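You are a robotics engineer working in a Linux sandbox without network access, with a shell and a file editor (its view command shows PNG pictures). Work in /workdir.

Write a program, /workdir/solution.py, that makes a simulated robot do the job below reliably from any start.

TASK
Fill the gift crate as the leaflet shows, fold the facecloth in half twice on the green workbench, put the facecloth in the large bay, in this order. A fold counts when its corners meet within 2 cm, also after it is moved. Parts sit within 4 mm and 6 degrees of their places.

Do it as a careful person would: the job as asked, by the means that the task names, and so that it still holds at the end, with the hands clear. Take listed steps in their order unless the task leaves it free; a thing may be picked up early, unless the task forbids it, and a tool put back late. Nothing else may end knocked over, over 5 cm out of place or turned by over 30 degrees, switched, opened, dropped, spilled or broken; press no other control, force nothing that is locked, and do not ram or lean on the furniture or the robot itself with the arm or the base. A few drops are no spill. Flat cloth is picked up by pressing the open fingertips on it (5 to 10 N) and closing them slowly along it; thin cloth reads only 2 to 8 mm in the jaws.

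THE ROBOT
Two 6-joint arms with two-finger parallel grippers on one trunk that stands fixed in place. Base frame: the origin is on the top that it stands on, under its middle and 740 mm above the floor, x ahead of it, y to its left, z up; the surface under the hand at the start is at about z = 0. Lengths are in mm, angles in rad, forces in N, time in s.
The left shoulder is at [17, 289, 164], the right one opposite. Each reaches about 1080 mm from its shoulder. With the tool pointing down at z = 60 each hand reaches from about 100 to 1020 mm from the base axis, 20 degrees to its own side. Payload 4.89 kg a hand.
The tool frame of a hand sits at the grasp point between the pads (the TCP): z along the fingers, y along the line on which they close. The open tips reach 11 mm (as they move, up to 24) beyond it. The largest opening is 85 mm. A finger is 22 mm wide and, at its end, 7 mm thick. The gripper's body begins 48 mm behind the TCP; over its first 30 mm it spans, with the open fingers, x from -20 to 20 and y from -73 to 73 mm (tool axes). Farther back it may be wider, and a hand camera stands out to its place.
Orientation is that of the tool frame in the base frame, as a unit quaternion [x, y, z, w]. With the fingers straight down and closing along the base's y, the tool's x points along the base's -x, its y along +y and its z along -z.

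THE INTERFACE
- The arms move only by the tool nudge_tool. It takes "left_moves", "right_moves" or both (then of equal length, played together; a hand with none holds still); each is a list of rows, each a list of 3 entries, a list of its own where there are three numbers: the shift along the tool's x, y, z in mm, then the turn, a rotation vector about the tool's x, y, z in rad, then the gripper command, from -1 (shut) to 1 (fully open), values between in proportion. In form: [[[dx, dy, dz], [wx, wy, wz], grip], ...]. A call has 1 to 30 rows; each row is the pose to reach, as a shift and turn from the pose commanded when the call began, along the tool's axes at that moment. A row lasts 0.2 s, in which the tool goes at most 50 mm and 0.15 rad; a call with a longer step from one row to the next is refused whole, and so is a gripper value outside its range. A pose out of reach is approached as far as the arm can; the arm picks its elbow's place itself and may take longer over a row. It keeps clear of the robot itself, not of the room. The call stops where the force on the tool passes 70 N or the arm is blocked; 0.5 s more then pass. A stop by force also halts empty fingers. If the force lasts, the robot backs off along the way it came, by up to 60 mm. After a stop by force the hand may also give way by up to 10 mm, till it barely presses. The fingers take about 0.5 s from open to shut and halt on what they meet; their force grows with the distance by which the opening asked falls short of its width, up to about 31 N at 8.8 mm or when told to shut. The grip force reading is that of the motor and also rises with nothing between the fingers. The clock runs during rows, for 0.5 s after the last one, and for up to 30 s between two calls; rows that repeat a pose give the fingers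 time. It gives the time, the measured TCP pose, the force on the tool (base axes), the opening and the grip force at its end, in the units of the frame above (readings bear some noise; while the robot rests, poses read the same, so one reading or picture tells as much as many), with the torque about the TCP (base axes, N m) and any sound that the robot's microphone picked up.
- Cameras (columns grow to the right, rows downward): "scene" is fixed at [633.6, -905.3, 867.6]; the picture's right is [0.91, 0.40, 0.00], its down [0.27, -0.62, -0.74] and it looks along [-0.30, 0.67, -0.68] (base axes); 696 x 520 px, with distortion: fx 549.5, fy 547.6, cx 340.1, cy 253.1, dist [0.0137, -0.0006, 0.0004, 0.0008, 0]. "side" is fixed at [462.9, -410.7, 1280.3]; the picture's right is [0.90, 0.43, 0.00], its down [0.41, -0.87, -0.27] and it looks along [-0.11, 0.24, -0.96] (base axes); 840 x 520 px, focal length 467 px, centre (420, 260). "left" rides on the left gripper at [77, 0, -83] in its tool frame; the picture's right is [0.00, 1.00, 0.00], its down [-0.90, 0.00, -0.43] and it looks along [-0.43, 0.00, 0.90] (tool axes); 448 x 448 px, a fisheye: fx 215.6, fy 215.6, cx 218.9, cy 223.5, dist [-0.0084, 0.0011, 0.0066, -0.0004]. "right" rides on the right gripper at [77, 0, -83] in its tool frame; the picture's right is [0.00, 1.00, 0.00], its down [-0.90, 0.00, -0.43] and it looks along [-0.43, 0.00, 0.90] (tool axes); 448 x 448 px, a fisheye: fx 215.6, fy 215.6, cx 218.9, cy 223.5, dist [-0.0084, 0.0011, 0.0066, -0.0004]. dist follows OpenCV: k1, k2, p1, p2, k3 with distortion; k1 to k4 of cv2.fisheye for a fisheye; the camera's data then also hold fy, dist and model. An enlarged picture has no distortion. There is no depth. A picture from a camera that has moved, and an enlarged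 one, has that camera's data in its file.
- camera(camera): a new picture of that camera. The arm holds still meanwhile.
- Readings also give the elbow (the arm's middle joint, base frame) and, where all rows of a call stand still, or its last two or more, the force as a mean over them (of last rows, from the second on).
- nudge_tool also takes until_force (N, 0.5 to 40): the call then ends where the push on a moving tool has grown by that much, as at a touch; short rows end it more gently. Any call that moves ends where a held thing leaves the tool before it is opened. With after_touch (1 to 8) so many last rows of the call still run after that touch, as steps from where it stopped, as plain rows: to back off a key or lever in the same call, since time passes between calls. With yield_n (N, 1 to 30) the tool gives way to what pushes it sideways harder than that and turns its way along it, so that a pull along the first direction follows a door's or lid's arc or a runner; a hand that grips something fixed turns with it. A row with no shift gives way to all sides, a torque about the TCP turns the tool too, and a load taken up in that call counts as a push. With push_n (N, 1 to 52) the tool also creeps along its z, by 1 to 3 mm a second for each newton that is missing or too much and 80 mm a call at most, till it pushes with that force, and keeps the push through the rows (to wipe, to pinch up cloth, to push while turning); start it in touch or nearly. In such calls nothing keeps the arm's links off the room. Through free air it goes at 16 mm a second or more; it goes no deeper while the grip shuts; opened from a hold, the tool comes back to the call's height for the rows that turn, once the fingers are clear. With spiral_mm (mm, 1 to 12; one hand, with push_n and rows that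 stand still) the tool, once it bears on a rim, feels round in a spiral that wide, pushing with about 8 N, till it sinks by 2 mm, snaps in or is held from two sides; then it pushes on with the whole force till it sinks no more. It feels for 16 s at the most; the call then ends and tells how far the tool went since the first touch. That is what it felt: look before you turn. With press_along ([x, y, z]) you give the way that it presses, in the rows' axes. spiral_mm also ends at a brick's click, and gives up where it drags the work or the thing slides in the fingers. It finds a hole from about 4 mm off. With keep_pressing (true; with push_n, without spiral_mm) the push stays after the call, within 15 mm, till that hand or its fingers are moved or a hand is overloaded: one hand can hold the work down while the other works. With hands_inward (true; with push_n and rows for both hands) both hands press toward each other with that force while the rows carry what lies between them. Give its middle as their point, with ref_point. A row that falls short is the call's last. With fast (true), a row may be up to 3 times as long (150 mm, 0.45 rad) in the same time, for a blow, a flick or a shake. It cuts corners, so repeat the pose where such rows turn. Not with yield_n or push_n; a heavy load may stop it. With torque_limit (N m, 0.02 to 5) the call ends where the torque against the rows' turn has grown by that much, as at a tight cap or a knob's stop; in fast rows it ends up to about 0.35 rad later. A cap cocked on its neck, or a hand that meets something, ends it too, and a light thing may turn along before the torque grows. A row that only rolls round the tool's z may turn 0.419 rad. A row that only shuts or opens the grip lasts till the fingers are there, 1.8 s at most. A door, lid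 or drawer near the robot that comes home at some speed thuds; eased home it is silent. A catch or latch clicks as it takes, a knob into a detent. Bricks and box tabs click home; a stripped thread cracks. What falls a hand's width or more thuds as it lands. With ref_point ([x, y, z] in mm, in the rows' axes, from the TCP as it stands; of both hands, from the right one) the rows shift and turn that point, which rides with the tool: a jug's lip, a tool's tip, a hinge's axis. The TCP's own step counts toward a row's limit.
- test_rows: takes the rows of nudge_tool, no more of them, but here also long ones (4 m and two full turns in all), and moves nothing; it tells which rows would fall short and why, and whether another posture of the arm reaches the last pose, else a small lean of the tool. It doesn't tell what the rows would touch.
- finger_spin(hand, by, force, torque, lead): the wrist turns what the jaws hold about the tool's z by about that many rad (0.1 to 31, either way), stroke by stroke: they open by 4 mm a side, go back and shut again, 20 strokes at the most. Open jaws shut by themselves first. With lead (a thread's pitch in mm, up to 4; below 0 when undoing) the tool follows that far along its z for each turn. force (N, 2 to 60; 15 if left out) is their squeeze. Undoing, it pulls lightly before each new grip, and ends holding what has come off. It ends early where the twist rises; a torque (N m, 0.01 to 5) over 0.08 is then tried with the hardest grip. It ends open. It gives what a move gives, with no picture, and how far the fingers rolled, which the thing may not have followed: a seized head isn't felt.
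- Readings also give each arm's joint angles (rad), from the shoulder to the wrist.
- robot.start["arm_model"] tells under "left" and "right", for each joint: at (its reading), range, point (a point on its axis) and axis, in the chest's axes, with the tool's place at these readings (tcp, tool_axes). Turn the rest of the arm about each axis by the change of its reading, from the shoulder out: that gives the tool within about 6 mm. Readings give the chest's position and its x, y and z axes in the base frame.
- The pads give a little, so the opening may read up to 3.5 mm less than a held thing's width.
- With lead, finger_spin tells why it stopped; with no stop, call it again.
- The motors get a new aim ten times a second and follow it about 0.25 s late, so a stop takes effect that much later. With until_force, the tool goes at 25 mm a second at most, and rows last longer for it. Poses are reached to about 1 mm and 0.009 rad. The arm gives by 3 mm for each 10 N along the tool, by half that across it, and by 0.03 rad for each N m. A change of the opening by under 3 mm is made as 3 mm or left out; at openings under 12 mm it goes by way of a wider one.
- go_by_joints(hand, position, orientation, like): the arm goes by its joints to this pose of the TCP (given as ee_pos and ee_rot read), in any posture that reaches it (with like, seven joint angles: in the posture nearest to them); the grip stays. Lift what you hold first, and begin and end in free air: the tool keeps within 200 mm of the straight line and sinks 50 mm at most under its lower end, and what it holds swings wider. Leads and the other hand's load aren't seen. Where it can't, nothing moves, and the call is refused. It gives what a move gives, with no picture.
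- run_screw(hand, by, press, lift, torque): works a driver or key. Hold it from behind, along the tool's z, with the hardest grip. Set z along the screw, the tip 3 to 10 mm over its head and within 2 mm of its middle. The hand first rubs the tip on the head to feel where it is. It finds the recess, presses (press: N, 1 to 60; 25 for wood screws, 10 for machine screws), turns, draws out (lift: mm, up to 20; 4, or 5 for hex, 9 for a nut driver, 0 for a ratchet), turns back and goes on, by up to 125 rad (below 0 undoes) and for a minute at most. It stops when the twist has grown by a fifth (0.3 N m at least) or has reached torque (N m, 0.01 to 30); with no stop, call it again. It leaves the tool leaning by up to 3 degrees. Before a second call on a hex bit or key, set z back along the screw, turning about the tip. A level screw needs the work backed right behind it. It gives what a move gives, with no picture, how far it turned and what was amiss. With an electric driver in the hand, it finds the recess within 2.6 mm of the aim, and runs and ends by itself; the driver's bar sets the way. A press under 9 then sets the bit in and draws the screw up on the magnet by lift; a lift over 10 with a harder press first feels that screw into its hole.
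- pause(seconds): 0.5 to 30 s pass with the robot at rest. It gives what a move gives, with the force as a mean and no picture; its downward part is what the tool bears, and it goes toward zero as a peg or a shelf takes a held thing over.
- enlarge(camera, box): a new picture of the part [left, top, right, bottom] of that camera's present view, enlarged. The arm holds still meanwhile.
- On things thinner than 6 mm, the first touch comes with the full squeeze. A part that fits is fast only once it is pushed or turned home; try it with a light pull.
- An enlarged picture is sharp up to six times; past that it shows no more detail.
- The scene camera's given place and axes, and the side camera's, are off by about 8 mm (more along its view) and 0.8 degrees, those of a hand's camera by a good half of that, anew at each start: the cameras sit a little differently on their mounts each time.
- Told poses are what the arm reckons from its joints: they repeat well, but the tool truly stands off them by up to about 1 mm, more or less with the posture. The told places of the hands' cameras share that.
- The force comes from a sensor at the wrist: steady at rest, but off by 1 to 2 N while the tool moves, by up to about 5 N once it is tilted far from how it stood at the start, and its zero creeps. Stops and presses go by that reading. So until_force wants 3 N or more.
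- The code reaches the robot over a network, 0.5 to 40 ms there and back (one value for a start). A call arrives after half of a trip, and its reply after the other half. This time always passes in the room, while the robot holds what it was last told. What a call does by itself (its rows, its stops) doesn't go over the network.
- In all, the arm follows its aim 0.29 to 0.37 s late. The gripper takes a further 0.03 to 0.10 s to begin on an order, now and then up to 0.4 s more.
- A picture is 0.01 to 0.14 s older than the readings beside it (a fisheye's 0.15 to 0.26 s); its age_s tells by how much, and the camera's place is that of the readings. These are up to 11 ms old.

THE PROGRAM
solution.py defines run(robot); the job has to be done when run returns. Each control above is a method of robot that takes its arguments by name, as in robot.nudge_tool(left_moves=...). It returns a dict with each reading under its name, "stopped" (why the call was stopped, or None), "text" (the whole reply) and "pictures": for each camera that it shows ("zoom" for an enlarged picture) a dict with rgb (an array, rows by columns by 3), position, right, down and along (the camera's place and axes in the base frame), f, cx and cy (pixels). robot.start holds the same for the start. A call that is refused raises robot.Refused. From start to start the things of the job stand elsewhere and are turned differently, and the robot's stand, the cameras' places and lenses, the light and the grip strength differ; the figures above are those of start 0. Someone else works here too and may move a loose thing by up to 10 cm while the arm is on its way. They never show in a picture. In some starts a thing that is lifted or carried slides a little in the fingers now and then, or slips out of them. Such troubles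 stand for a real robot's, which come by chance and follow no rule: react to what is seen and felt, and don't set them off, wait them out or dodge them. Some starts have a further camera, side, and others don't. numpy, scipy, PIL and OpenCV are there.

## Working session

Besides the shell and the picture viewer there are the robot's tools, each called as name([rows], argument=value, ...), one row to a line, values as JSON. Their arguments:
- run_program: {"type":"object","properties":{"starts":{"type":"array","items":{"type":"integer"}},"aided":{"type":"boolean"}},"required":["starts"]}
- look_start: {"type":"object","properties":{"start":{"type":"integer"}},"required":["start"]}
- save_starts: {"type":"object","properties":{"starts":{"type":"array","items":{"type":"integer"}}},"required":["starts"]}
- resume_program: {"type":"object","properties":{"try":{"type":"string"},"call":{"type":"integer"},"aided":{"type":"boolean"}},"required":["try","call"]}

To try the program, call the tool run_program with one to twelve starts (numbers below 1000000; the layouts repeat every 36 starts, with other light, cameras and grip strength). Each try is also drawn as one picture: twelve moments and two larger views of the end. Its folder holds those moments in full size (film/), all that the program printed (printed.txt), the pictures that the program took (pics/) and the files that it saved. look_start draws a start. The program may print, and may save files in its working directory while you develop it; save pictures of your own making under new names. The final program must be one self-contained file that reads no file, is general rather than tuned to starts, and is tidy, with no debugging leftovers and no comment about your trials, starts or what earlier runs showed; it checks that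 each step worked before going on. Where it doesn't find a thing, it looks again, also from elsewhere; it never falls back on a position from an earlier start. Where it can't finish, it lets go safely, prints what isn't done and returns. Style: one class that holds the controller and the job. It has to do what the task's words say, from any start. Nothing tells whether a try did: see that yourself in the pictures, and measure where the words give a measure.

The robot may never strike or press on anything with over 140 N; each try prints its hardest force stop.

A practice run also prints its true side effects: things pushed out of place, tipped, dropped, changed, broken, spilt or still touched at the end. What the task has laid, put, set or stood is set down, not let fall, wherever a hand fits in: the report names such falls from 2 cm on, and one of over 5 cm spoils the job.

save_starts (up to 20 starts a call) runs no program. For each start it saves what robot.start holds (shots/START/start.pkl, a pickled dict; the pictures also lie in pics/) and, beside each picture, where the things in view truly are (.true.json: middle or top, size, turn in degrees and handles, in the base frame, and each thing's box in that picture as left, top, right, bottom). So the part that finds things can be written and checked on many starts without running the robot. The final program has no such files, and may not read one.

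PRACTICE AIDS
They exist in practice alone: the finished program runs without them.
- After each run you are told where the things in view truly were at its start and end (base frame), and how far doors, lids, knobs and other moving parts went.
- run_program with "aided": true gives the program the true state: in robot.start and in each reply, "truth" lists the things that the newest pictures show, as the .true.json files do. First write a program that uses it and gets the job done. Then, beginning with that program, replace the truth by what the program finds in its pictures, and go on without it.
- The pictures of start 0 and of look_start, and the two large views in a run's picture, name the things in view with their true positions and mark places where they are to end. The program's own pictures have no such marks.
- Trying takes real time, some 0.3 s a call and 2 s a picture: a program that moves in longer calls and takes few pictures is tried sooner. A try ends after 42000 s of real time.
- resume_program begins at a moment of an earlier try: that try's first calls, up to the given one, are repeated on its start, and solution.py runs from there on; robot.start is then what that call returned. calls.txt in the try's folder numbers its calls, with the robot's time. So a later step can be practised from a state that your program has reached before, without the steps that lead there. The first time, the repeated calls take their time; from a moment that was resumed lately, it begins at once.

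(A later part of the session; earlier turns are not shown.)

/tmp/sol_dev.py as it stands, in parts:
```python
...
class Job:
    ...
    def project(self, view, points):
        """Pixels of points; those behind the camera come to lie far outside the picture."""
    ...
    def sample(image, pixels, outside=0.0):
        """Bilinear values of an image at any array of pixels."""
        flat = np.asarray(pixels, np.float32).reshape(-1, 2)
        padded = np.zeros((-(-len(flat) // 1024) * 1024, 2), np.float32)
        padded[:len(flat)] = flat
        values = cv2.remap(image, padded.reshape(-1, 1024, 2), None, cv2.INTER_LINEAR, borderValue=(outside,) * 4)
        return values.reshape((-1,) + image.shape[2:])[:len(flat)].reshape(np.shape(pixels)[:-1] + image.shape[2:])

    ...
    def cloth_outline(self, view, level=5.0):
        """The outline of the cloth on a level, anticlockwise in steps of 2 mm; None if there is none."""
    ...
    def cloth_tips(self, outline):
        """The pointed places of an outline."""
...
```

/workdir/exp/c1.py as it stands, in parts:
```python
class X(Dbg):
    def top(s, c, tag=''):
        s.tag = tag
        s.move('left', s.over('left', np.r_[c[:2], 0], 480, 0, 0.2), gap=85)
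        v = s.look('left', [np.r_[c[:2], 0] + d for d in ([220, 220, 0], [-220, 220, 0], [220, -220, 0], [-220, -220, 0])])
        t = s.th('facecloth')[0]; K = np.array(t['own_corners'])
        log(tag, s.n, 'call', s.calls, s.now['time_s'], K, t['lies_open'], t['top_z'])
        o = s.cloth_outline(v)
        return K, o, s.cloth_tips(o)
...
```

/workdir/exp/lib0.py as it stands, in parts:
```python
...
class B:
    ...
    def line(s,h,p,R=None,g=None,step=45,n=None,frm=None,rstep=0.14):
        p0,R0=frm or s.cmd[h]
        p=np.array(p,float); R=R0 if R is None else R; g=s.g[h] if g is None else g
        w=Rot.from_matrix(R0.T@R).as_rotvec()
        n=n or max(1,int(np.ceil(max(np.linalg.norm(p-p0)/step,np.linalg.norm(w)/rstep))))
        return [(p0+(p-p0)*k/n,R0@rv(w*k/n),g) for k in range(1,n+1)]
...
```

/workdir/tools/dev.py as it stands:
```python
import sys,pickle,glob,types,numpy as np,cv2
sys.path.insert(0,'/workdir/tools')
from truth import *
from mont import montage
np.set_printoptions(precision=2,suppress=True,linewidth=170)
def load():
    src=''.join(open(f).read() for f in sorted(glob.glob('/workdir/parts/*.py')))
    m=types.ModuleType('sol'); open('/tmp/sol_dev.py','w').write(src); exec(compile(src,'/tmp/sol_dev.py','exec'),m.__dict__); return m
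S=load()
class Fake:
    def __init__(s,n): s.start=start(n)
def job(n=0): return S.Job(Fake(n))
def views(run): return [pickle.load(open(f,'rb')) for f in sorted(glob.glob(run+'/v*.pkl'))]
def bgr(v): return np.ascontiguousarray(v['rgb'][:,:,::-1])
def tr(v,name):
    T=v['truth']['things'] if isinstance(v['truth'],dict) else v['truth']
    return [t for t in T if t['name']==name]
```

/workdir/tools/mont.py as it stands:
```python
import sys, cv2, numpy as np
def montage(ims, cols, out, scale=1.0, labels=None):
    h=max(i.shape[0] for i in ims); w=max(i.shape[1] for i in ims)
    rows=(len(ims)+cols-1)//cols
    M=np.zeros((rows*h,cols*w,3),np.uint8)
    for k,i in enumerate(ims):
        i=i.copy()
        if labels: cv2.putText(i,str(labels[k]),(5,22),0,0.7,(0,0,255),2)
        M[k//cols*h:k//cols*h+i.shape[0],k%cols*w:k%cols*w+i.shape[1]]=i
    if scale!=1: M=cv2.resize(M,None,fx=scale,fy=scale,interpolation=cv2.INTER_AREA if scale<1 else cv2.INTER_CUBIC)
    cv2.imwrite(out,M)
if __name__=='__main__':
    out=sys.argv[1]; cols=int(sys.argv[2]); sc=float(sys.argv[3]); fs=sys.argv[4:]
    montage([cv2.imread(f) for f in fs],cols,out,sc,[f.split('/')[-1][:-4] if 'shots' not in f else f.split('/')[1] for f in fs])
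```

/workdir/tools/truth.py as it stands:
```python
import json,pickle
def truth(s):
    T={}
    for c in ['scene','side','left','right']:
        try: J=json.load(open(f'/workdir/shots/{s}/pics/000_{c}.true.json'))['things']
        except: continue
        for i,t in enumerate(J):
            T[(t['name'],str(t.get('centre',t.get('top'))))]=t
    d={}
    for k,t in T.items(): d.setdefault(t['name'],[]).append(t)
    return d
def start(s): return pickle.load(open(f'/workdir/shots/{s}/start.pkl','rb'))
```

run_program(starts=[3,11,26,29,30,33,17,39], aided=true)

```text
start 3: the program ran to its end; ended at 87 s after 30 calls; force stops 0; side effects: none; picture: runs/007_start3/film.png
truly, at the start (base frame, mm): pine gift crate middle [559.0, -109.0, 20.0], turned 86.0 degrees; long divider middle [550.0, -283.0, 26.0], turned 180.0 degrees; short divider middle [649.0, -340.0, 26.0], turned 90.0 degrees; short divider middle [583.0, -340.0, 26.0], turned 90.0 degrees; short divider middle [517.0, -340.0, 26.0], turned 90.0 degrees; short divider middle [451.0, -340.0, 26.0], turned 90.0 degrees; pink serum bottle middle [384.0, -299.0, 42.0], turned -180.0 degrees; teal toner flask middle [415.0, -533.0, 48.0], turned 8.0 degrees; orange sun lotion bottle middle [718.0, -316.0, 43.0], turned 166.0 degrees; purple night cream jar middle [629.0, -552.0, 28.0], turned -175.0 degrees; blue cleanser bottle middle [600.0, -410.0, 47.0], turned -180.0 degrees; facecloth middle [523.0, 285.0, 25.0], its own corners [[519.0, 210.0, 3.0], [574.0, 295.0, 3.0], [490.0, 437.0, 3.0], [495.0, 206.0, 3.0]], 29% lying open; green workbench top [350.0, -20.0, 0.0], turned 90.0 degrees; large bay top [586.0, -111.0, 5.0], turned 86.0 degrees; board of gift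 parts middle [550.0, -380.0, 8.0], turned 90.0 degrees; gift set leaflet middle [222.0, -118.0, 133.0], turned 82.0 degrees
truly, at the end (base frame, mm): pine gift crate middle [559.0, -109.0, 20.0], turned 86.0 degrees; long divider middle [550.0, -283.0, 26.0], turned 180.0 degrees; short divider middle [649.0, -340.0, 26.0], turned 90.0 degrees; short divider middle [583.0, -340.0, 26.0], turned 90.0 degrees; short divider middle [517.0, -340.0, 26.0], turned 90.0 degrees; short divider middle [451.0, -340.0, 26.0], turned 90.0 degrees; pink serum bottle middle [384.0, -299.0, 42.0], turned -180.0 degrees; teal toner flask middle [415.0, -533.0, 48.0], turned 8.0 degrees; orange sun lotion bottle middle [718.0, -316.0, 43.0], turned 166.0 degrees; purple night cream jar middle [629.0, -552.0, 28.0], turned -175.0 degrees; blue cleanser bottle middle [600.0, -410.0, 47.0], turned -180.0 degrees; facecloth middle [500.0, 272.0, 16.0], its own corners [[501.0, 463.0, 3.0], [519.0, 218.0, 3.0], [515.0, 68.0, 29.0], [513.0, 252.0, 2.0]], 39% lying open; green workbench top [350.0, -20.0, 0.0], turned 90.0 degrees; large bay top [586.0, -111.0, 5.0], turned 86.0 degrees; board of gift parts middle [550.0, -380.0, 8.0], turned 90.0 degrees; gift set leaflet middle [222.0, -118.0, 133.0], turned 82.0 degrees

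start 11: the program ran to its end; ended at 90 s after 30 calls; force stops 0; side effects: none; picture: runs/007_start11/film.png
truly, at the start (base frame, mm): pine gift crate middle [510.0, -93.0, 20.0], turned 95.0 degrees; long divider middle [500.0, -283.0, 26.0], turned 180.0 degrees; short divider middle [599.0, -340.0, 26.0], turned 90.0 degrees; short divider middle [533.0, -340.0, 26.0], turned 90.0 degrees; short divider middle [467.0, -340.0, 26.0], turned 90.0 degrees; short divider middle [401.0, -340.0, 26.0], turned 90.0 degrees; pink serum bottle middle [658.0, -358.0, 42.0], turned -135.0 degrees; teal toner flask middle [465.0, -574.0, 20.0], turned 0.0 degrees; orange sun lotion bottle middle [287.0, -401.0, 20.0], turned -86.0 degrees; purple night cream jar middle [374.0, -485.0, 36.0], turned 116.0 degrees; blue cleanser bottle middle [550.0, -410.0, 47.0], turned -180.0 degrees; facecloth middle [451.0, 310.0, 26.0], its own corners [[427.0, 243.0, 3.0], [502.0, 316.0, 3.0], [451.0, 466.0, 3.0], [414.0, 241.0, 3.0]], 28% lying open; green workbench top [300.0, -20.0, 0.0], turned 90.0 degrees; large bay top [537.0, -91.0, 5.0], turned 95.0 degrees; board of gift parts middle [500.0, -380.0, 8.0], turned 90.0 degrees; gift set leaflet middle [188.0, -118.0, 133.0], turned 96.0 degrees
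truly, at the end (base frame, mm): pine gift crate middle [510.0, -93.0, 20.0], turned 95.0 degrees; long divider middle [500.0, -283.0, 26.0], turned 180.0 degrees; short divider middle [599.0, -340.0, 26.0], turned 90.0 degrees; short divider middle [533.0, -340.0, 26.0], turned 90.0 degrees; short divider middle [467.0, -340.0, 26.0], turned 90.0 degrees; short divider middle [401.0, -340.0, 26.0], turned 90.0 degrees; pink serum bottle middle [658.0, -358.0, 42.0], turned -135.0 degrees; teal toner flask middle [465.0, -574.0, 20.0], turned 0.0 degrees; orange sun lotion bottle middle [287.0, -401.0, 20.0], turned -86.0 degrees; purple night cream jar middle [374.0, -485.0, 36.0], turned 116.0 degrees; blue cleanser bottle middle [550.0, -410.0, 47.0], turned -180.0 degrees; facecloth middle [443.0, 268.0, 11.0], its own corners [[374.0, 459.0, 9.0], [485.0, 287.0, 3.0], [459.0, 79.0, 7.0], [485.0, 265.0, 3.0]], 48% lying open; green workbench top [300.0, -20.0, 0.0], turned 90.0 degrees; large bay top [537.0, -91.0, 5.0], turned 95.0 degrees; board of gift parts middle [500.0, -380.0, 8.0], turned 90.0 degrees; gift set leaflet middle [188.0, -118.0, 133.0], turned 96.0 degrees

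start 26: the program ran to its end; ended at 89 s after 34 calls; force stops 0; side effects: none; picture: runs/007_start26/film.png
truly, at the start (base frame, mm): pine gift crate middle [550.0, -95.0, 20.0], turned 92.0 degrees; long divider middle [550.0, -283.0, 26.0], turned 180.0 degrees; short divider middle [649.0, -340.0, 26.0], turned 90.0 degrees; short divider middle [583.0, -340.0, 26.0], turned 90.0 degrees; short divider middle [517.0, -340.0, 26.0], turned 90.0 degrees; short divider middle [451.0, -340.0, 26.0], turned 90.0 degrees; pink serum bottle middle [516.0, -440.0, 50.0], turned 169.0 degrees; teal toner flask middle [301.0, -380.0, 48.0], turned -17.0 degrees; orange sun lotion bottle middle [722.0, -501.0, 43.0], turned 134.0 degrees; purple night cream jar middle [367.0, -533.0, 28.0], turned -29.0 degrees; blue cleanser bottle middle [600.0, -410.0, 47.0], turned -180.0 degrees; facecloth middle [504.0, 291.0, 25.0], its own corners [[474.0, 231.0, 4.0], [553.0, 287.0, 3.0], [535.0, 448.0, 3.0], [453.0, 223.0, 3.0]], 30% lying open; green workbench top [350.0, -20.0, 0.0], turned 90.0 degrees; large bay top [577.0, -94.0, 5.0], turned 92.0 degrees; board of gift parts middle [550.0, -380.0, 8.0], turned 90.0 degrees; gift set leaflet middle [249.0, -118.0, 133.0], turned 82.0 degrees
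truly, at the end (base frame, mm): pine gift crate middle [550.0, -95.0, 20.0], turned 92.0 degrees; long divider middle [550.0, -283.0, 26.0], turned 180.0 degrees; short divider middle [649.0, -340.0, 26.0], turned 90.0 degrees; short divider middle [583.0, -340.0, 26.0], turned 90.0 degrees; short divider middle [517.0, -340.0, 26.0], turned 90.0 degrees; short divider middle [451.0, -340.0, 26.0], turned 90.0 degrees; pink serum bottle middle [516.0, -440.0, 50.0], turned 169.0 degrees; teal toner flask middle [301.0, -380.0, 48.0], turned -17.0 degrees; orange sun lotion bottle middle [722.0, -501.0, 43.0], turned 134.0 degrees; purple night cream jar middle [367.0, -533.0, 28.0], turned -29.0 degrees; blue cleanser bottle middle [600.0, -410.0, 47.0], turned -180.0 degrees; facecloth middle [459.0, 238.0, 12.0], its own corners [[414.0, 387.0, 3.0], [405.0, 89.0, 4.0], [513.0, 245.0, 41.0], [519.0, 238.0, 25.0]], 39% lying open; green workbench top [350.0, -20.0, 0.0], turned 90.0 degrees; large bay top [577.0, -94.0, 5.0], turned 92.0 degrees; gift set leaflet middle [249.0, -118.0, 133.0], turned 82.0 degrees; board of gift parts middle [550.0, -380.0, 8.0], turned 90.0 degrees

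start 29: the program ran to its end; ended at 88 s after 30 calls; force stops 0; side effects: none; picture: runs/007_start29/film.png
truly, at the start (base frame, mm): pine gift crate middle [556.0, -88.0, 20.0], turned 84.0 degrees; long divider middle [550.0, -283.0, 26.0], turned 180.0 degrees; short divider middle [649.0, -340.0, 26.0], turned 90.0 degrees; short divider middle [583.0, -340.0, 26.0], turned 90.0 degrees; short divider middle [517.0, -340.0, 26.0], turned 90.0 degrees; short divider middle [451.0, -340.0, 26.0], turned 90.0 degrees; pink serum bottle middle [374.0, -519.0, 42.0], turned -11.0 degrees; teal toner flask middle [589.0, -569.0, 20.0], turned 4.0 degrees; orange sun lotion bottle middle [653.0, -568.0, 43.0], turned 71.0 degrees; purple night cream jar middle [395.0, -373.0, 32.0], turned 30.0 degrees; blue cleanser bottle middle [600.0, -410.0, 47.0], turned -180.0 degrees; facecloth middle [565.0, 250.0, 25.0], its own corners [[554.0, 180.0, 3.0], [614.0, 262.0, 3.0], [563.0, 403.0, 3.0], [536.0, 177.0, 3.0]], 29% lying open; green workbench top [350.0, -20.0, 0.0], turned 90.0 degrees; large bay top [583.0, -91.0, 5.0], turned 84.0 degrees; board of gift parts middle [550.0, -380.0, 8.0], turned 90.0 degrees; gift set leaflet middle [221.0, -127.0, 133.0], turned 96.0 degrees
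truly, at the end (base frame, mm): pine gift crate middle [556.0, -88.0, 20.0], turned 84.0 degrees; long divider middle [550.0, -283.0, 26.0], turned 180.0 degrees; short divider middle [649.0, -340.0, 26.0], turned 90.0 degrees; short divider middle [583.0, -340.0, 26.0], turned 90.0 degrees; short divider middle [517.0, -340.0, 26.0], turned 90.0 degrees; short divider middle [451.0, -340.0, 26.0], turned 90.0 degrees; pink serum bottle middle [374.0, -519.0, 42.0], turned -11.0 degrees; teal toner flask middle [589.0, -569.0, 20.0], turned 4.0 degrees; orange sun lotion bottle middle [653.0, -568.0, 43.0], turned 71.0 degrees; purple night cream jar middle [395.0, -373.0, 32.0], turned 30.0 degrees; blue cleanser bottle middle [600.0, -410.0, 47.0], turned -180.0 degrees; facecloth middle [497.0, 286.0, 14.0], its own corners [[532.0, 474.0, 3.0], [490.0, 258.0, 3.0], [516.0, 88.0, 13.0], [469.0, 294.0, 9.0]], 48% lying open; green workbench top [350.0, -20.0, 0.0], turned 90.0 degrees; large bay top [583.0, -91.0, 5.0], turned 84.0 degrees; board of gift parts middle [550.0, -380.0, 8.0], turned 90.0 degrees; gift set leaflet middle [221.0, -127.0, 133.0], turned 96.0 degrees

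start 30: the program ran to its end; ended at 89 s after 34 calls; force stops 0; side effects: none; picture: runs/007_start30/film.png
truly, at the start (base frame, mm): pine gift crate middle [490.0, -110.0, 20.0], turned 90.0 degrees; long divider middle [500.0, -283.0, 26.0], turned 180.0 degrees; short divider middle [599.0, -340.0, 26.0], turned 90.0 degrees; short divider middle [533.0, -340.0, 26.0], turned 90.0 degrees; short divider middle [467.0, -340.0, 26.0], turned 90.0 degrees; short divider middle [401.0, -340.0, 26.0], turned 90.0 degrees; pink serum bottle middle [312.0, -406.0, 42.0], turned 0.0 degrees; teal toner flask middle [688.0, -261.0, 48.0], turned 151.0 degrees; orange sun lotion bottle middle [553.0, -559.0, 20.0], turned 4.0 degrees; purple night cream jar middle [427.0, -558.0, 28.0], turned -54.0 degrees; blue cleanser bottle middle [550.0, -410.0, 47.0], turned -180.0 degrees; facecloth middle [449.0, 218.0, 24.0], its own corners [[412.0, 163.0, 3.0], [500.0, 203.0, 3.0], [498.0, 369.0, 3.0], [384.0, 162.0, 3.0]], 30% lying open; green workbench top [300.0, -20.0, 0.0], turned 90.0 degrees; large bay top [517.0, -110.0, 5.0], turned 90.0 degrees; gift set leaflet middle [194.0, -136.0, 133.0], turned 87.0 degrees; board of gift parts middle [500.0, -380.0, 8.0], turned 90.0 degrees
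truly, at the end (base frame, mm): pine gift crate middle [490.0, -110.0, 20.0], turned 90.0 degrees; long divider middle [500.0, -283.0, 26.0], turned 180.0 degrees; short divider middle [599.0, -340.0, 26.0], turned 90.0 degrees; short divider middle [533.0, -340.0, 26.0], turned 90.0 degrees; short divider middle [467.0, -340.0, 26.0], turned 90.0 degrees; short divider middle [401.0, -340.0, 26.0], turned 90.0 degrees; pink serum bottle middle [312.0, -406.0, 42.0], turned 0.0 degrees; teal toner flask middle [688.0, -261.0, 48.0], turned 151.0 degrees; orange sun lotion bottle middle [553.0, -559.0, 20.0], turned 4.0 degrees; purple night cream jar middle [427.0, -558.0, 28.0], turned -54.0 degrees; blue cleanser bottle middle [550.0, -410.0, 47.0], turned -180.0 degrees; facecloth middle [447.0, 202.0, 10.0], its own corners [[367.0, 346.0, 3.0], [370.0, 62.0, 3.0], [500.0, 151.0, 22.0], [524.0, 232.0, 22.0]], 46% lying open; green workbench top [300.0, -20.0, 0.0], turned 90.0 degrees; large bay top [517.0, -110.0, 5.0], turned 90.0 degrees; board of gift parts middle [500.0, -380.0, 8.0], turned 90.0 degrees; gift set leaflet middle [194.0, -136.0, 133.0], turned 87.0 degrees

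start 33: the program ran to its end; ended at 77 s after 30 calls; force stops 0; side effects: none; picture: runs/007_start33/film.png
truly, at the start (base frame, mm): pine gift crate middle [564.0, -85.0, 20.0], turned 94.0 degrees; long divider middle [721.0, -461.0, 18.0], turned 86.0 degrees; short divider middle [649.0, -340.0, 26.0], turned 90.0 degrees; short divider middle [583.0, -340.0, 26.0], turned 90.0 degrees; short divider middle [517.0, -340.0, 26.0], turned 90.0 degrees; short divider middle [451.0, -340.0, 26.0], turned 90.0 degrees; pink serum bottle middle [506.0, -555.0, 42.0], turned -118.0 degrees; teal toner flask middle [322.0, -396.0, 48.0], turned 30.0 degrees; orange sun lotion bottle middle [664.0, -557.0, 43.0], turned -74.0 degrees; purple night cream jar middle [574.0, -543.0, 28.0], turned -12.0 degrees; blue cleanser bottle middle [600.0, -410.0, 47.0], turned -180.0 degrees; facecloth middle [531.0, 223.0, 25.0], its own corners [[498.0, 165.0, 3.0], [581.0, 219.0, 3.0], [560.0, 377.0, 3.0], [482.0, 161.0, 3.0]], 29% lying open; green workbench top [350.0, -20.0, 0.0], turned 90.0 degrees; large bay top [591.0, -83.0, 5.0], turned 94.0 degrees; board of gift parts middle [550.0, -380.0, 8.0], turned 90.0 degrees; gift set leaflet middle [239.0, -128.0, 133.0], turned 100.0 degrees
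truly, at the end (base frame, mm): pine gift crate middle [564.0, -85.0, 20.0], turned 94.0 degrees; long divider middle [721.0, -461.0, 18.0], turned 86.0 degrees; short divider middle [649.0, -340.0, 26.0], turned 90.0 degrees; short divider middle [583.0, -340.0, 26.0], turned 90.0 degrees; short divider middle [517.0, -340.0, 26.0], turned 90.0 degrees; short divider middle [451.0, -340.0, 26.0], turned 90.0 degrees; pink serum bottle middle [506.0, -555.0, 42.0], turned -118.0 degrees; teal toner flask middle [322.0, -396.0, 48.0], turned 30.0 degrees; orange sun lotion bottle middle [664.0, -557.0, 43.0], turned -74.0 degrees; purple night cream jar middle [574.0, -543.0, 28.0], turned -12.0 degrees; blue cleanser bottle middle [600.0, -410.0, 47.0], turned -180.0 degrees; facecloth middle [496.0, 266.0, 13.0], its own corners [[457.0, 429.0, 3.0], [553.0, 288.0, 3.0], [504.0, 73.0, 12.0], [564.0, 297.0, 4.0]], 47% lying open; green workbench top [350.0, -20.0, 0.0], turned 90.0 degrees; large bay top [591.0, -83.0, 5.0], turned 94.0 degrees; board of gift parts middle [550.0, -380.0, 8.0], turned 90.0 degrees

start 17: the program ran to its end; ended at 82 s after 30 calls; force stops 0; side effects: none; picture: runs/007_start17/film.png
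truly, at the start (base frame, mm): pine gift crate middle [562.0, -142.0, 20.0], turned 87.0 degrees; long divider middle [476.0, -608.0, 18.0], turned 162.0 degrees; short divider middle [649.0, -390.0, 26.0], turned 90.0 degrees; short divider middle [583.0, -390.0, 26.0], turned 90.0 degrees; short divider middle [517.0, -390.0, 26.0], turned 90.0 degrees; short divider middle [451.0, -390.0, 26.0], turned 90.0 degrees; pink serum bottle middle [319.0, -455.0, 42.0], turned 150.0 degrees; teal toner flask middle [669.0, -625.0, 48.0], turned -161.0 degrees; orange sun lotion bottle middle [658.0, -450.0, 51.0], turned -174.0 degrees; purple night cream jar middle [500.0, -460.0, 36.0], turned 180.0 degrees; blue cleanser bottle middle [600.0, -460.0, 47.0], turned 180.0 degrees; facecloth middle [530.0, 206.0, 24.0], its own corners [[522.0, 131.0, 3.0], [588.0, 218.0, 3.0], [510.0, 361.0, 3.0], [496.0, 124.0, 3.0]], 30% lying open; green workbench top [350.0, -70.0, 0.0], turned 90.0 degrees; large bay top [589.0, -143.0, 5.0], turned 87.0 degrees; board of gift parts middle [550.0, -430.0, 8.0], turned 90.0 degrees; gift set leaflet middle [268.0, -194.0, 133.0], turned 93.0 degrees
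truly, at the end (base frame, mm): pine gift crate middle [562.0, -142.0, 20.0], turned 87.0 degrees; long divider middle [476.0, -608.0, 18.0], turned 162.0 degrees; short divider middle [649.0, -390.0, 26.0], turned 90.0 degrees; short divider middle [583.0, -390.0, 26.0], turned 90.0 degrees; short divider middle [517.0, -390.0, 26.0], turned 90.0 degrees; short divider middle [451.0, -390.0, 26.0], turned 90.0 degrees; pink serum bottle middle [319.0, -455.0, 42.0], turned 150.0 degrees; teal toner flask middle [669.0, -625.0, 48.0], turned -161.0 degrees; orange sun lotion bottle middle [658.0, -450.0, 51.0], turned -174.0 degrees; purple night cream jar middle [500.0, -460.0, 36.0], turned 180.0 degrees; blue cleanser bottle middle [600.0, -460.0, 47.0], turned 180.0 degrees; facecloth middle [520.0, 239.0, 13.0], its own corners [[460.0, 426.0, 3.0], [534.0, 254.0, 3.0], [492.0, 38.0, 11.0], [534.0, 227.0, 4.0]], 46% lying open; green workbench top [350.0, -70.0, 0.0], turned 90.0 degrees; large bay top [589.0, -143.0, 5.0], turned 87.0 degrees; board of gift parts middle [550.0, -430.0, 8.0], turned 90.0 degrees; gift set leaflet middle [268.0, -194.0, 133.0], turned 93.0 degrees

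start 39: the program ran to its end; ended at 95 s after 34 calls; force stops 0; side effects: none; picture: runs/007_start39/film.png
truly, at the start (base frame, mm): pine gift crate middle [559.0, -109.0, 20.0], turned 86.0 degrees; long divider middle [550.0, -283.0, 26.0], turned 180.0 degrees; short divider middle [649.0, -340.0, 26.0], turned 90.0 degrees; short divider middle [583.0, -340.0, 26.0], turned 90.0 degrees; short divider middle [517.0, -340.0, 26.0], turned 90.0 degrees; short divider middle [451.0, -340.0, 26.0], turned 90.0 degrees; pink serum bottle middle [384.0, -299.0, 42.0], turned -180.0 degrees; teal toner flask middle [415.0, -533.0, 48.0], turned 8.0 degrees; orange sun lotion bottle middle [718.0, -316.0, 43.0], turned 166.0 degrees; purple night cream jar middle [629.0, -552.0, 28.0], turned -175.0 degrees; blue cleanser bottle middle [600.0, -410.0, 47.0], turned -180.0 degrees; facecloth middle [523.0, 285.0, 25.0], its own corners [[519.0, 210.0, 3.0], [574.0, 295.0, 3.0], [490.0, 437.0, 3.0], [495.0, 206.0, 3.0]], 29% lying open; green workbench top [350.0, -20.0, 0.0], turned 90.0 degrees; large bay top [586.0, -111.0, 5.0], turned 86.0 degrees; board of gift parts middle [550.0, -380.0, 8.0], turned 90.0 degrees; gift set leaflet middle [222.0, -118.0, 133.0], turned 82.0 degrees
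truly, at the end (base frame, mm): pine gift crate middle [559.0, -109.0, 20.0], turned 86.0 degrees; long divider middle [550.0, -283.0, 26.0], turned 180.0 degrees; short divider middle [649.0, -340.0, 26.0], turned 90.0 degrees; short divider middle [583.0, -340.0, 26.0], turned 90.0 degrees; short divider middle [517.0, -340.0, 26.0], turned 90.0 degrees; short divider middle [451.0, -340.0, 26.0], turned 90.0 degrees; pink serum bottle middle [384.0, -299.0, 42.0], turned -180.0 degrees; teal toner flask middle [415.0, -533.0, 48.0], turned 8.0 degrees; orange sun lotion bottle middle [718.0, -316.0, 43.0], turned 166.0 degrees; purple night cream jar middle [629.0, -552.0, 28.0], turned -175.0 degrees; blue cleanser bottle middle [600.0, -410.0, 47.0], turned -180.0 degrees; facecloth middle [468.0, 215.0, 12.0], its own corners [[417.0, 369.0, 3.0], [412.0, 70.0, 3.0], [538.0, 175.0, 18.0], [538.0, 213.0, 19.0]], 41% lying open; green workbench top [350.0, -20.0, 0.0], turned 90.0 degrees; large bay top [586.0, -111.0, 5.0], turned 86.0 degrees; gift set leaflet middle [223.0, -118.0, 133.0], turned 83.0 degrees; board of gift parts middle [550.0, -380.0, 8.0], turned 90.0 degrees
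truly, parts that move: red order box inner wall turns from 90 (shut) to 0 (open) degrees: -0 at the start, -0 to -0 on the way, -0 at the end
```

```bash
cd /workdir; cat > tools/cv.py <<'E'
from dev import *
def ortho(j,v,c,half=260,res=1.0,z=5):
    g=np.arange(-half,half,res); X=np.stack(np.broadcast_arrays(c[0]+g[:,None],c[1]+g[None,:],z),-1)
    return j.sample(bgr(v),j.project(v,X)), (lambda p:(int((p[1]-c[1]+half)/res),int((p[0]-c[0]+half)/res)))
if __name__=='__main__':
    j=job(0); rows=[]; n=int(sys.argv[2])
    for r in sorted(glob.glob('/workdir/runs/'+sys.argv[1]+'*')):
        ims=[]
        for v in views(r):
            t=tr(v,'facecloth')
            if not t or v['model']=='fisheye': im=cv2.resize(bgr(v),(260,260))
            else:
                im,px=ortho(j,v,t[0]['centre'],res=2); o=j.cloth_outline(v)
                for i,k in enumerate(t[0]['own_corners']): cv2.circle(im,px(k),3,(255,0,0),-1 if k[2]>5 else 1)
                if o is not None:
                    for q in j.cloth_tips(o): cv2.line(im,px(q['point']),px(q['point']+30*q['inward']),(0,0,0))
            cv2.putText(im,r.split('start')[1]+' '+v['tag'],(3,14),0,.5,(0,0,255),1); ims.append(im)
        rows+=(ims+[np.zeros((260,260,3),np.uint8)]*n)[:n]
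    montage(rows,n,'/workdir/view/a.png')
E
python3 tools/cv.py 007 8; grep -H -E "flat|fold|STOP|var|no B" runs/007*/log.txt | cut -c10-220
```

```text
start11/log.txt:no B
start11/log.txt:no B
start11/log.txt:no B
start17/log.txt:no B
start17/log.txt:no B
start17/log.txt:no B
start26/log.txt:flat 4 call 26 69.3 [[421.0, 399.0, 3.0], [399.0, 100.0, 4.0], [691.0, 98.0, 3.0], [712.0, 367.0, 3.0]] 0.93 28.0
start26/log.txt:var 0
start26/log.txt:fold 5 call 34 88.5 [[414.0, 387.0, 3.0], [405.0, 89.0, 4.0], [513.0, 245.0, 41.0], [519.0, 238.0, 25.0]] 0.39 60.0
start29/log.txt:no B
start29/log.txt:no B
start29/log.txt:no B
start3/log.txt:no B
start3/log.txt:no B
start3/log.txt:no B
start30/log.txt:flat 4 call 26 67.3 [[363.0, 353.0, 3.0], [373.0, 55.0, 3.0], [652.0, 64.0, 13.0], [656.0, 344.0, 3.0]] 0.93 23.0
start30/log.txt:var 1
start30/log.txt:fold 5 call 34 89.1 [[367.0, 346.0, 3.0], [370.0, 62.0, 3.0], [500.0, 151.0, 22.0], [524.0, 232.0, 22.0]] 0.46 40.0
start33/log.txt:no B
start33/log.txt:no B
start33/log.txt:no B
start39/log.txt:flat 4 call 26 70.8 [[415.0, 369.0, 3.0], [406.0, 70.0, 3.0], [695.0, 71.0, 10.0], [705.0, 354.0, 3.0]] 0.96 10.0
start39/log.txt:var 0
start39/log.txt:fold 5 call 34 95.0 [[417.0, 369.0, 3.0], [412.0, 70.0, 3.0], [538.0, 175.0, 18.0], [538.0, 213.0, 19.0]] 0.41 63.0
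```

```bash
cd /workdir && ls -la . parts tools exp runs && cat parts/00_head.py parts/10_motion.py
```

```text
.:
total 72
drwxr-xr-x 11 agent agent  4096 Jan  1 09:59 .
drwxr-xr-x 22 root  root   4096 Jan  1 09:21 ..
drwxr-xr-x  2 agent agent  4096 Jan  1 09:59 __pycache__
drwxr-xr-x  2 agent agent  4096 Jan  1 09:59 exp
drwxr-xr-x  2 agent agent  4096 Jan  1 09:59 parts
drwxr-xr-x  2 agent agent  4096 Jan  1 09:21 pics
drwxr-xr-x 20 agent agent  4096 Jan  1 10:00 runs
drwxr-xr-x 42 agent agent  4096 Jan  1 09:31 shots
-rw-r--r--  1 agent agent 24118 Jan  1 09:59 solution.py
drwxr-xr-x  3 agent agent  4096 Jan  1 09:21 start0
drwxr-xr-x  2 agent agent  4096 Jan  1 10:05 tools
drwxr-xr-x  2 agent agent  4096 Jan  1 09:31 view

exp:
total 40
drwxr-xr-x  2 agent agent 4096 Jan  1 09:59 .
drwxr-xr-x 11 agent agent 4096 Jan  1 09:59 ..
-rw-r--r--  1 agent agent 4704 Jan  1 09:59 c1.py
-rw-r--r--  1 agent agent 1383 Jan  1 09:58 debug.py
-rw-r--r--  1 agent agent 1536 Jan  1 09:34 e1.py
-rw-r--r--  1 agent agent 1146 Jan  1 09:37 e2.py
-rw-r--r--  1 agent agent 1897 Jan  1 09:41 e3.py
-rw-r--r--  1 agent agent 5205 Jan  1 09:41 lib0.py

parts:
total 36
drwxr-xr-x  2 agent agent 4096 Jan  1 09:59 .
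drwxr-xr-x 11 agent agent 4096 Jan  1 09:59 ..
-rw-r--r--  1 agent agent  986 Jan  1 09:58 00_head.py
-rw-r--r--  1 agent agent 9623 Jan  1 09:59 10_motion.py
-rw-r--r--  1 agent agent 4986 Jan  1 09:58 20_camera.py
-rw-r--r--  1 agent agent 2436 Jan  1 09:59 40_cloth.py

runs:
total 80
drwxr-xr-x 20 agent agent 4096 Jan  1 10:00 .
drwxr-xr-x 11 agent agent 4096 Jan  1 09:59 ..
drwxr-xr-x  4 agent agent 4096 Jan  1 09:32 003_start6
drwxr-xr-x  4 agent agent 4096 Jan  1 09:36 004_start2
drwxr-xr-x  4 agent agent 4096 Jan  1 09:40 005_start2
drwxr-xr-x  4 agent agent 4096 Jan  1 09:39 005_start9
drwxr-xr-x  4 agent agent 4096 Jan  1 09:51 006_start1
drwxr-xr-x  4 agent agent 4096 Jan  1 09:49 006_start10
drwxr-xr-x  4 agent agent 4096 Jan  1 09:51 006_start2
drwxr-xr-x  4 agent agent 4096 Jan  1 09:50 006_start3
drwxr-xr-x  4 agent agent 4096 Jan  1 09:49 006_start4
drwxr-xr-x  4 agent agent 4096 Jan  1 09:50 006_start9
drwxr-xr-x  4 agent agent 4096 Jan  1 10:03 007_start11
drwxr-xr-x  4 agent agent 4096 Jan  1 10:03 007_start17
drwxr-xr-x  4 agent agent 4096 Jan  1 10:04 007_start26
drwxr-xr-x  4 agent agent 4096 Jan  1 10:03 007_start29
drwxr-xr-x  4 agent agent 4096 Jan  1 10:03 007_start3
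drwxr-xr-x  4 agent agent 4096 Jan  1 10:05 007_start30
drwxr-xr-x  4 agent agent 4096 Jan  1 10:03 007_start33
drwxr-xr-x  4 agent agent 4096 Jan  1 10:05 007_start39

tools:
total 32
drwxr-xr-x  2 agent agent 4096 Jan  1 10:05 .
drwxr-xr-x 11 agent agent 4096 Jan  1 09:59 ..
-rw-r--r--  1 agent agent 1131 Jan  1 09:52 arm.py
-rwxr-xr-x  1 agent agent  260 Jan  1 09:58 build.sh
-rw-r--r--  1 agent agent 1107 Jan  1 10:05 cv.py
-rw-r--r--  1 agent agent  802 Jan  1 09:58 dev.py
-rw-r--r--  1 agent agent  800 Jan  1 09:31 mont.py
-rw-r--r--  1 agent agent  458 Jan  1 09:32 truth.py
"""Fill the gift crate, fold the facecloth in half twice and lay it in the large bay.

A pose is [x, y, z, lean_x, lean_y, yaw]: the tool points straight down, is turned by yaw
about the vertical and then leant by the level rotation vector (lean_x, lean_y).
Lengths are in mm, angles in rad, forces in N.
"""
import itertools

import cv2
import numpy as np
from scipy import ndimage
from scipy.optimize import least_squares
from scipy.spatial.transform import Rotation

HANDS = ("left", "right")
UP = np.array([0.0, 0.0, 1.0])
TOOL_DOWN = np.diag([-1.0, 1.0, -1.0])
FULL_GAP = 85.0

CLOTH_SIDE = 300.0


class Job:
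    """The controller of both arms and the job that they do."""

    def __init__(self, robot):
        self.robot = robot
        self.now = dict(robot.start)
        self.gap = {hand: FULL_GAP for hand in HANDS}
        self.mount = {hand: np.zeros(6) for hand in HANDS}
        self.lens = {hand: self.lens_in_tool(hand) for hand in HANDS}
        self.obstacles = {}

    # ------------------------------------------------------------------ geometry

    @staticmethod
    def turn(vector):
        return Rotation.from_rotvec(vector).as_matrix()

    @staticmethod
    def unit(vector):
        vector = np.asarray(vector, float)
        return vector / max(np.linalg.norm(vector), 1e-9)

    @staticmethod
    def heading(angle):
        return np.array([np.cos(angle), np.sin(angle), 0.0])

    @staticmethod
    def bearing(vector):
        return float(np.arctan2(vector[1], vector[0]))

    @staticmethod
    def wrap(angle, near=0.0, period=2 * np.pi):
        return near + (angle - near + period / 2) % period - period / 2

    @staticmethod
    def at(point, z=None, yaw=0.0, lean=(0.0, 0.0)):
        """A pose at this point, or over it at the height z."""
        return np.array([point[0], point[1], point[2] if z is None else z, lean[0], lean[1], yaw], float)

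    @staticmethod
    def shifted(pose, shift):
        return np.asarray(pose, float) + np.r_[shift, 0.0, 0.0, 0.0]

    def lean_to(self, way, angle):
        """The lean that swings the fingertips towards a level direction."""
        return (np.cross(self.unit([way[0], way[1], 0.0]), UP) * angle)[:2]

    def axes(self, pose):
        return self.turn([pose[3], pose[4], 0.0]) @ self.turn([0.0, 0.0, pose[5]]) @ TOOL_DOWN

    def pose_of(self, hand, point, axes):
        """The pose with these tool axes, its yaw in the range that the wrist has there."""
        swing = np.cross(-UP, axes[:, 2])
        lean = self.unit(swing) * np.arctan2(np.linalg.norm(swing), -axes[2, 2])
        yaw = self.bearing((self.turn(-lean) @ axes @ TOOL_DOWN)[:, 0])
        return self.at(point, None, self.wrap(yaw, self.outward(hand, point)), lean)

    # ------------------------------------------------------------------ the arms' shape

    @staticmethod
    def base(hand):
        return np.array([60.0, 420.0 if hand == "left" else -420.0, 164.0])

    def outward(self, hand, point):
        """The heading of the arm that holds its tool upright at this point."""
        way = np.asarray(point[:2]) - self.base(hand)[:2]
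        aside = np.arcsin(134.0 / max(np.linalg.norm(way), 134.0))
        return self.bearing(way) + (aside if hand == "left" else -aside)

    def posture(self, hand, pose):
        """Joint angles and link capsules of the elbow-up arm at a pose; None if out of reach."""
        side = 1.0 if hand == "right" else -1.0
        axes, base = self.axes(pose), self.base(hand)
        wrist = pose[:3] - 242.0 * axes[:, 2]
        if np.linalg.norm((wrist - base)[:2]) < 150.0:
            return None
        heading = self.outward(hand, wrist)
        ahead = self.heading(heading)
        inward = side * np.cross(UP, ahead)
        cross = side * np.cross(axes[:, 2], inward)
        if np.linalg.norm(cross) < 0.25:
            return None
        cross = self.unit(cross)
        knuckle = wrist - 100.0 * cross
        forearm_end = knuckle - 127.0 * inward
        out, rise = (forearm_end - base) @ ahead, forearm_end[2] - base[2]
        span = np.hypot(out, rise)
        if not 170.0 < span < 795.0:
            return None
        shoulder_lean = np.arctan2(out, rise) - np.arccos((425.0**2 + span**2 - 392.0**2) / (850.0 * span))
        elbow_bend = np.pi - np.arccos((425.0**2 + 392.0**2 - span**2) / (850.0 * 392.0))
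        pitch = shoulder_lean + elbow_bend - np.arctan2(cross @ ahead, cross[2]) + np.pi / 2
        bend = np.arccos(np.clip(axes[:, 2] @ inward, -1.0, 1.0))
        roll = side * np.arctan2(cross @ axes[:, 1], -cross @ axes[:, 0])
        joints = np.array([side * heading, shoulder_lean, 0.0, elbow_bend, pitch, bend, roll])
        limits = np.array(self.robot.start["arm_model"][hand]["range"])
        if np.any((joints < limits[:, 0] + 0.03)[[0, 1, 3, 4, 5, 6]] | (joints > limits[:, 1] - 0.03)[[0, 1, 3, 4, 5, 6]]):
            return None
        shoulder = base + 138.0 * inward
        elbow = shoulder + 425.0 * (np.sin(shoulder_lean) * ahead + np.cos(shoulder_lean) * UP)
        camera = pose[:3] + axes @ [80.0, 0.0, -98.0]
        links = [(shoulder, elbow, 52.0), (shoulder, base, 62.0), (elbow, elbow - 131.0 * inward, 60.0),
                 (elbow - 131.0 * inward, forearm_end, 42.0), (forearm_end, knuckle + 15.0 * inward, 45.0),
                 (knuckle, wrist + 15.0 * cross, 45.0), (wrist, pose[:3] - 115.0 * axes[:, 2], 42.0),
                 (camera, pose[:3] - 125.0 * axes[:, 2], 26.0)]
        return {"joints": joints, "links": links}

    @staticmethod
    def tip_reach(gap):
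        """How far the fingertips stand beyond the TCP."""
        return float(np.interp(gap, [0, 20, 43, 60, 75, 85], [24.0, 24.0, 22.0, 19.0, 15.0, 11.0]))

    def hand_boxes(self, gap):
        """The gripper as boxes (middle, half size) in the tool frame."""
        tip, half = self.tip_reach(gap), gap / 2
        boxes = [((0.0, 0.0, -70.0), (20.0, 62.0 + 0.13 * gap, 22.0))]
        for side in (-1.0, 1.0):
            boxes.append(((0.0, side * (half + 3.75), tip - 19.0), (11.0, 3.75, 19.0)))
            boxes.append(((0.0, side * (half + 10.0), tip - 38.0), (14.0, 10.0, 10.0)))
            boxes.append(((0.0, side * (half + 17.0), tip - 58.0), (19.0, 20.0, 10.0)))
        return boxes

    def clearance(self, hand, pose, gap=FULL_GAP, ignore=(), fingers=True):
        """The least distance of arm and gripper from the known things and the bench top."""
        posture = self.posture(hand, pose)
        if posture is None:
            return -1000.0
        axes = self.axes(pose)
        least = min(min(a[2], b[2]) - radius for a, b, radius in posture["links"])
        clouds = [cloud for name, cloud in self.obstacles.items() if name not in ignore]
        points = np.concatenate(clouds) if clouds else np.full((1, 3), 1e4)
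        for a, b, radius in posture["links"]:
            along = np.clip((points - a) @ (b - a) / ((b - a) @ (b - a)), 0.0, 1.0)
            least = min(least, np.linalg.norm(points - a - along[:, None] * (b - a), axis=1).min() - radius)
        local = (points - pose[:3]) @ axes
        for middle, half in self.hand_boxes(gap)[:None if fingers else 1]:
            beyond = np.abs(local - middle) - half
            apart = np.linalg.norm(np.maximum(beyond, 0.0), axis=1) + np.minimum(beyond.max(axis=1), 0.0)
            least = min(least, apart.min())
            if middle[2] < -25.0:
                least = min(least, pose[2] + axes[2] @ middle - np.abs(axes[2]) @ half)
        return float(least)

    # ------------------------------------------------------------------ moving

    def call(self, name, **arguments):
        reply = getattr(self.robot, name)(**arguments)
        self.now.update(reply)
        return reply

    def tool(self, hand):
        """The measured place and axes of a tool."""
        return np.array(self.now[hand + "_ee_pos"], float), Rotation.from_quat(self.now[hand + "_ee_rot"]).as_matrix()

    def pose(self, hand):
        return self.pose_of(hand, *self.tool(hand))

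    def opening(self, hand):
        return self.now[hand + "_finger_gap"]

    def row(self, hand, shift=(0.0, 0.0, 0.0), turn=(0.0, 0.0, 0.0)):
        return [[float(v) for v in shift], [float(v) for v in turn], float(2.0 * self.gap[hand] / FULL_GAP - 1.0)]

    def drive(self, paths, step=46.0, **options):
        """Lead one or both hands through equally many poses. True if they got to the end."""
        paths = {hand: [np.asarray(pose, float) for pose in path] for hand, path in paths.items()}
        for _ in range(40):
            last = {hand: self.pose(hand) for hand in paths}
            origin = {hand: self.tool(hand) for hand in paths}
            rows = {hand: [] for hand in paths}
            first = next(iter(paths))
            while paths[first] and len(rows[first]) < 30:
                ways = {hand: path[0] - last[hand] for hand, path in paths.items()}
                count = max(1, int(np.ceil(max(max(np.linalg.norm(way[:3]) / step,
                                                   (np.linalg.norm(way[3:5]) + abs(way[5])) / min(0.135, step / 110))
                                               for way in ways.values()))))
                for hand, (place, axes) in origin.items():
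                    last[hand] = last[hand] + ways[hand] / count
                    turn = Rotation.from_matrix(axes.T @ self.axes(last[hand])).as_rotvec()
                    rows[hand].append(self.row(hand, axes.T @ (last[hand][:3] - place), turn))
                    if count == 1:
                        paths[hand].pop(0)
                if max(np.linalg.norm(made[-1][1]) for made in rows.values()) > 2.3:
                    break
            if self.call("nudge_tool", **{hand + "_moves": made for hand, made in rows.items()}, **options)["stopped"]:
                return False
            if not paths[first]:
                return True
        return False

    def move(self, hand, *path, gap=None, **options):
        if gap is not None:
            self.gap[hand] = float(gap)
        return self.drive({hand: path}, **options)

    def set_gap(self, hands, gap, rows=1, **options):
        """Open or shut one or both grippers where they stand; more rows make it slower."""
        moves = {}
        for hand in [hands] if isinstance(hands, str) else hands:
            moves[hand + "_moves"] = []
            for between in np.linspace(self.gap[hand], gap, rows + 1)[1:]:
                self.gap[hand] = float(between)
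                moves[hand + "_moves"].append(self.row(hand))
        return self.call("nudge_tool", **moves, **options)
```

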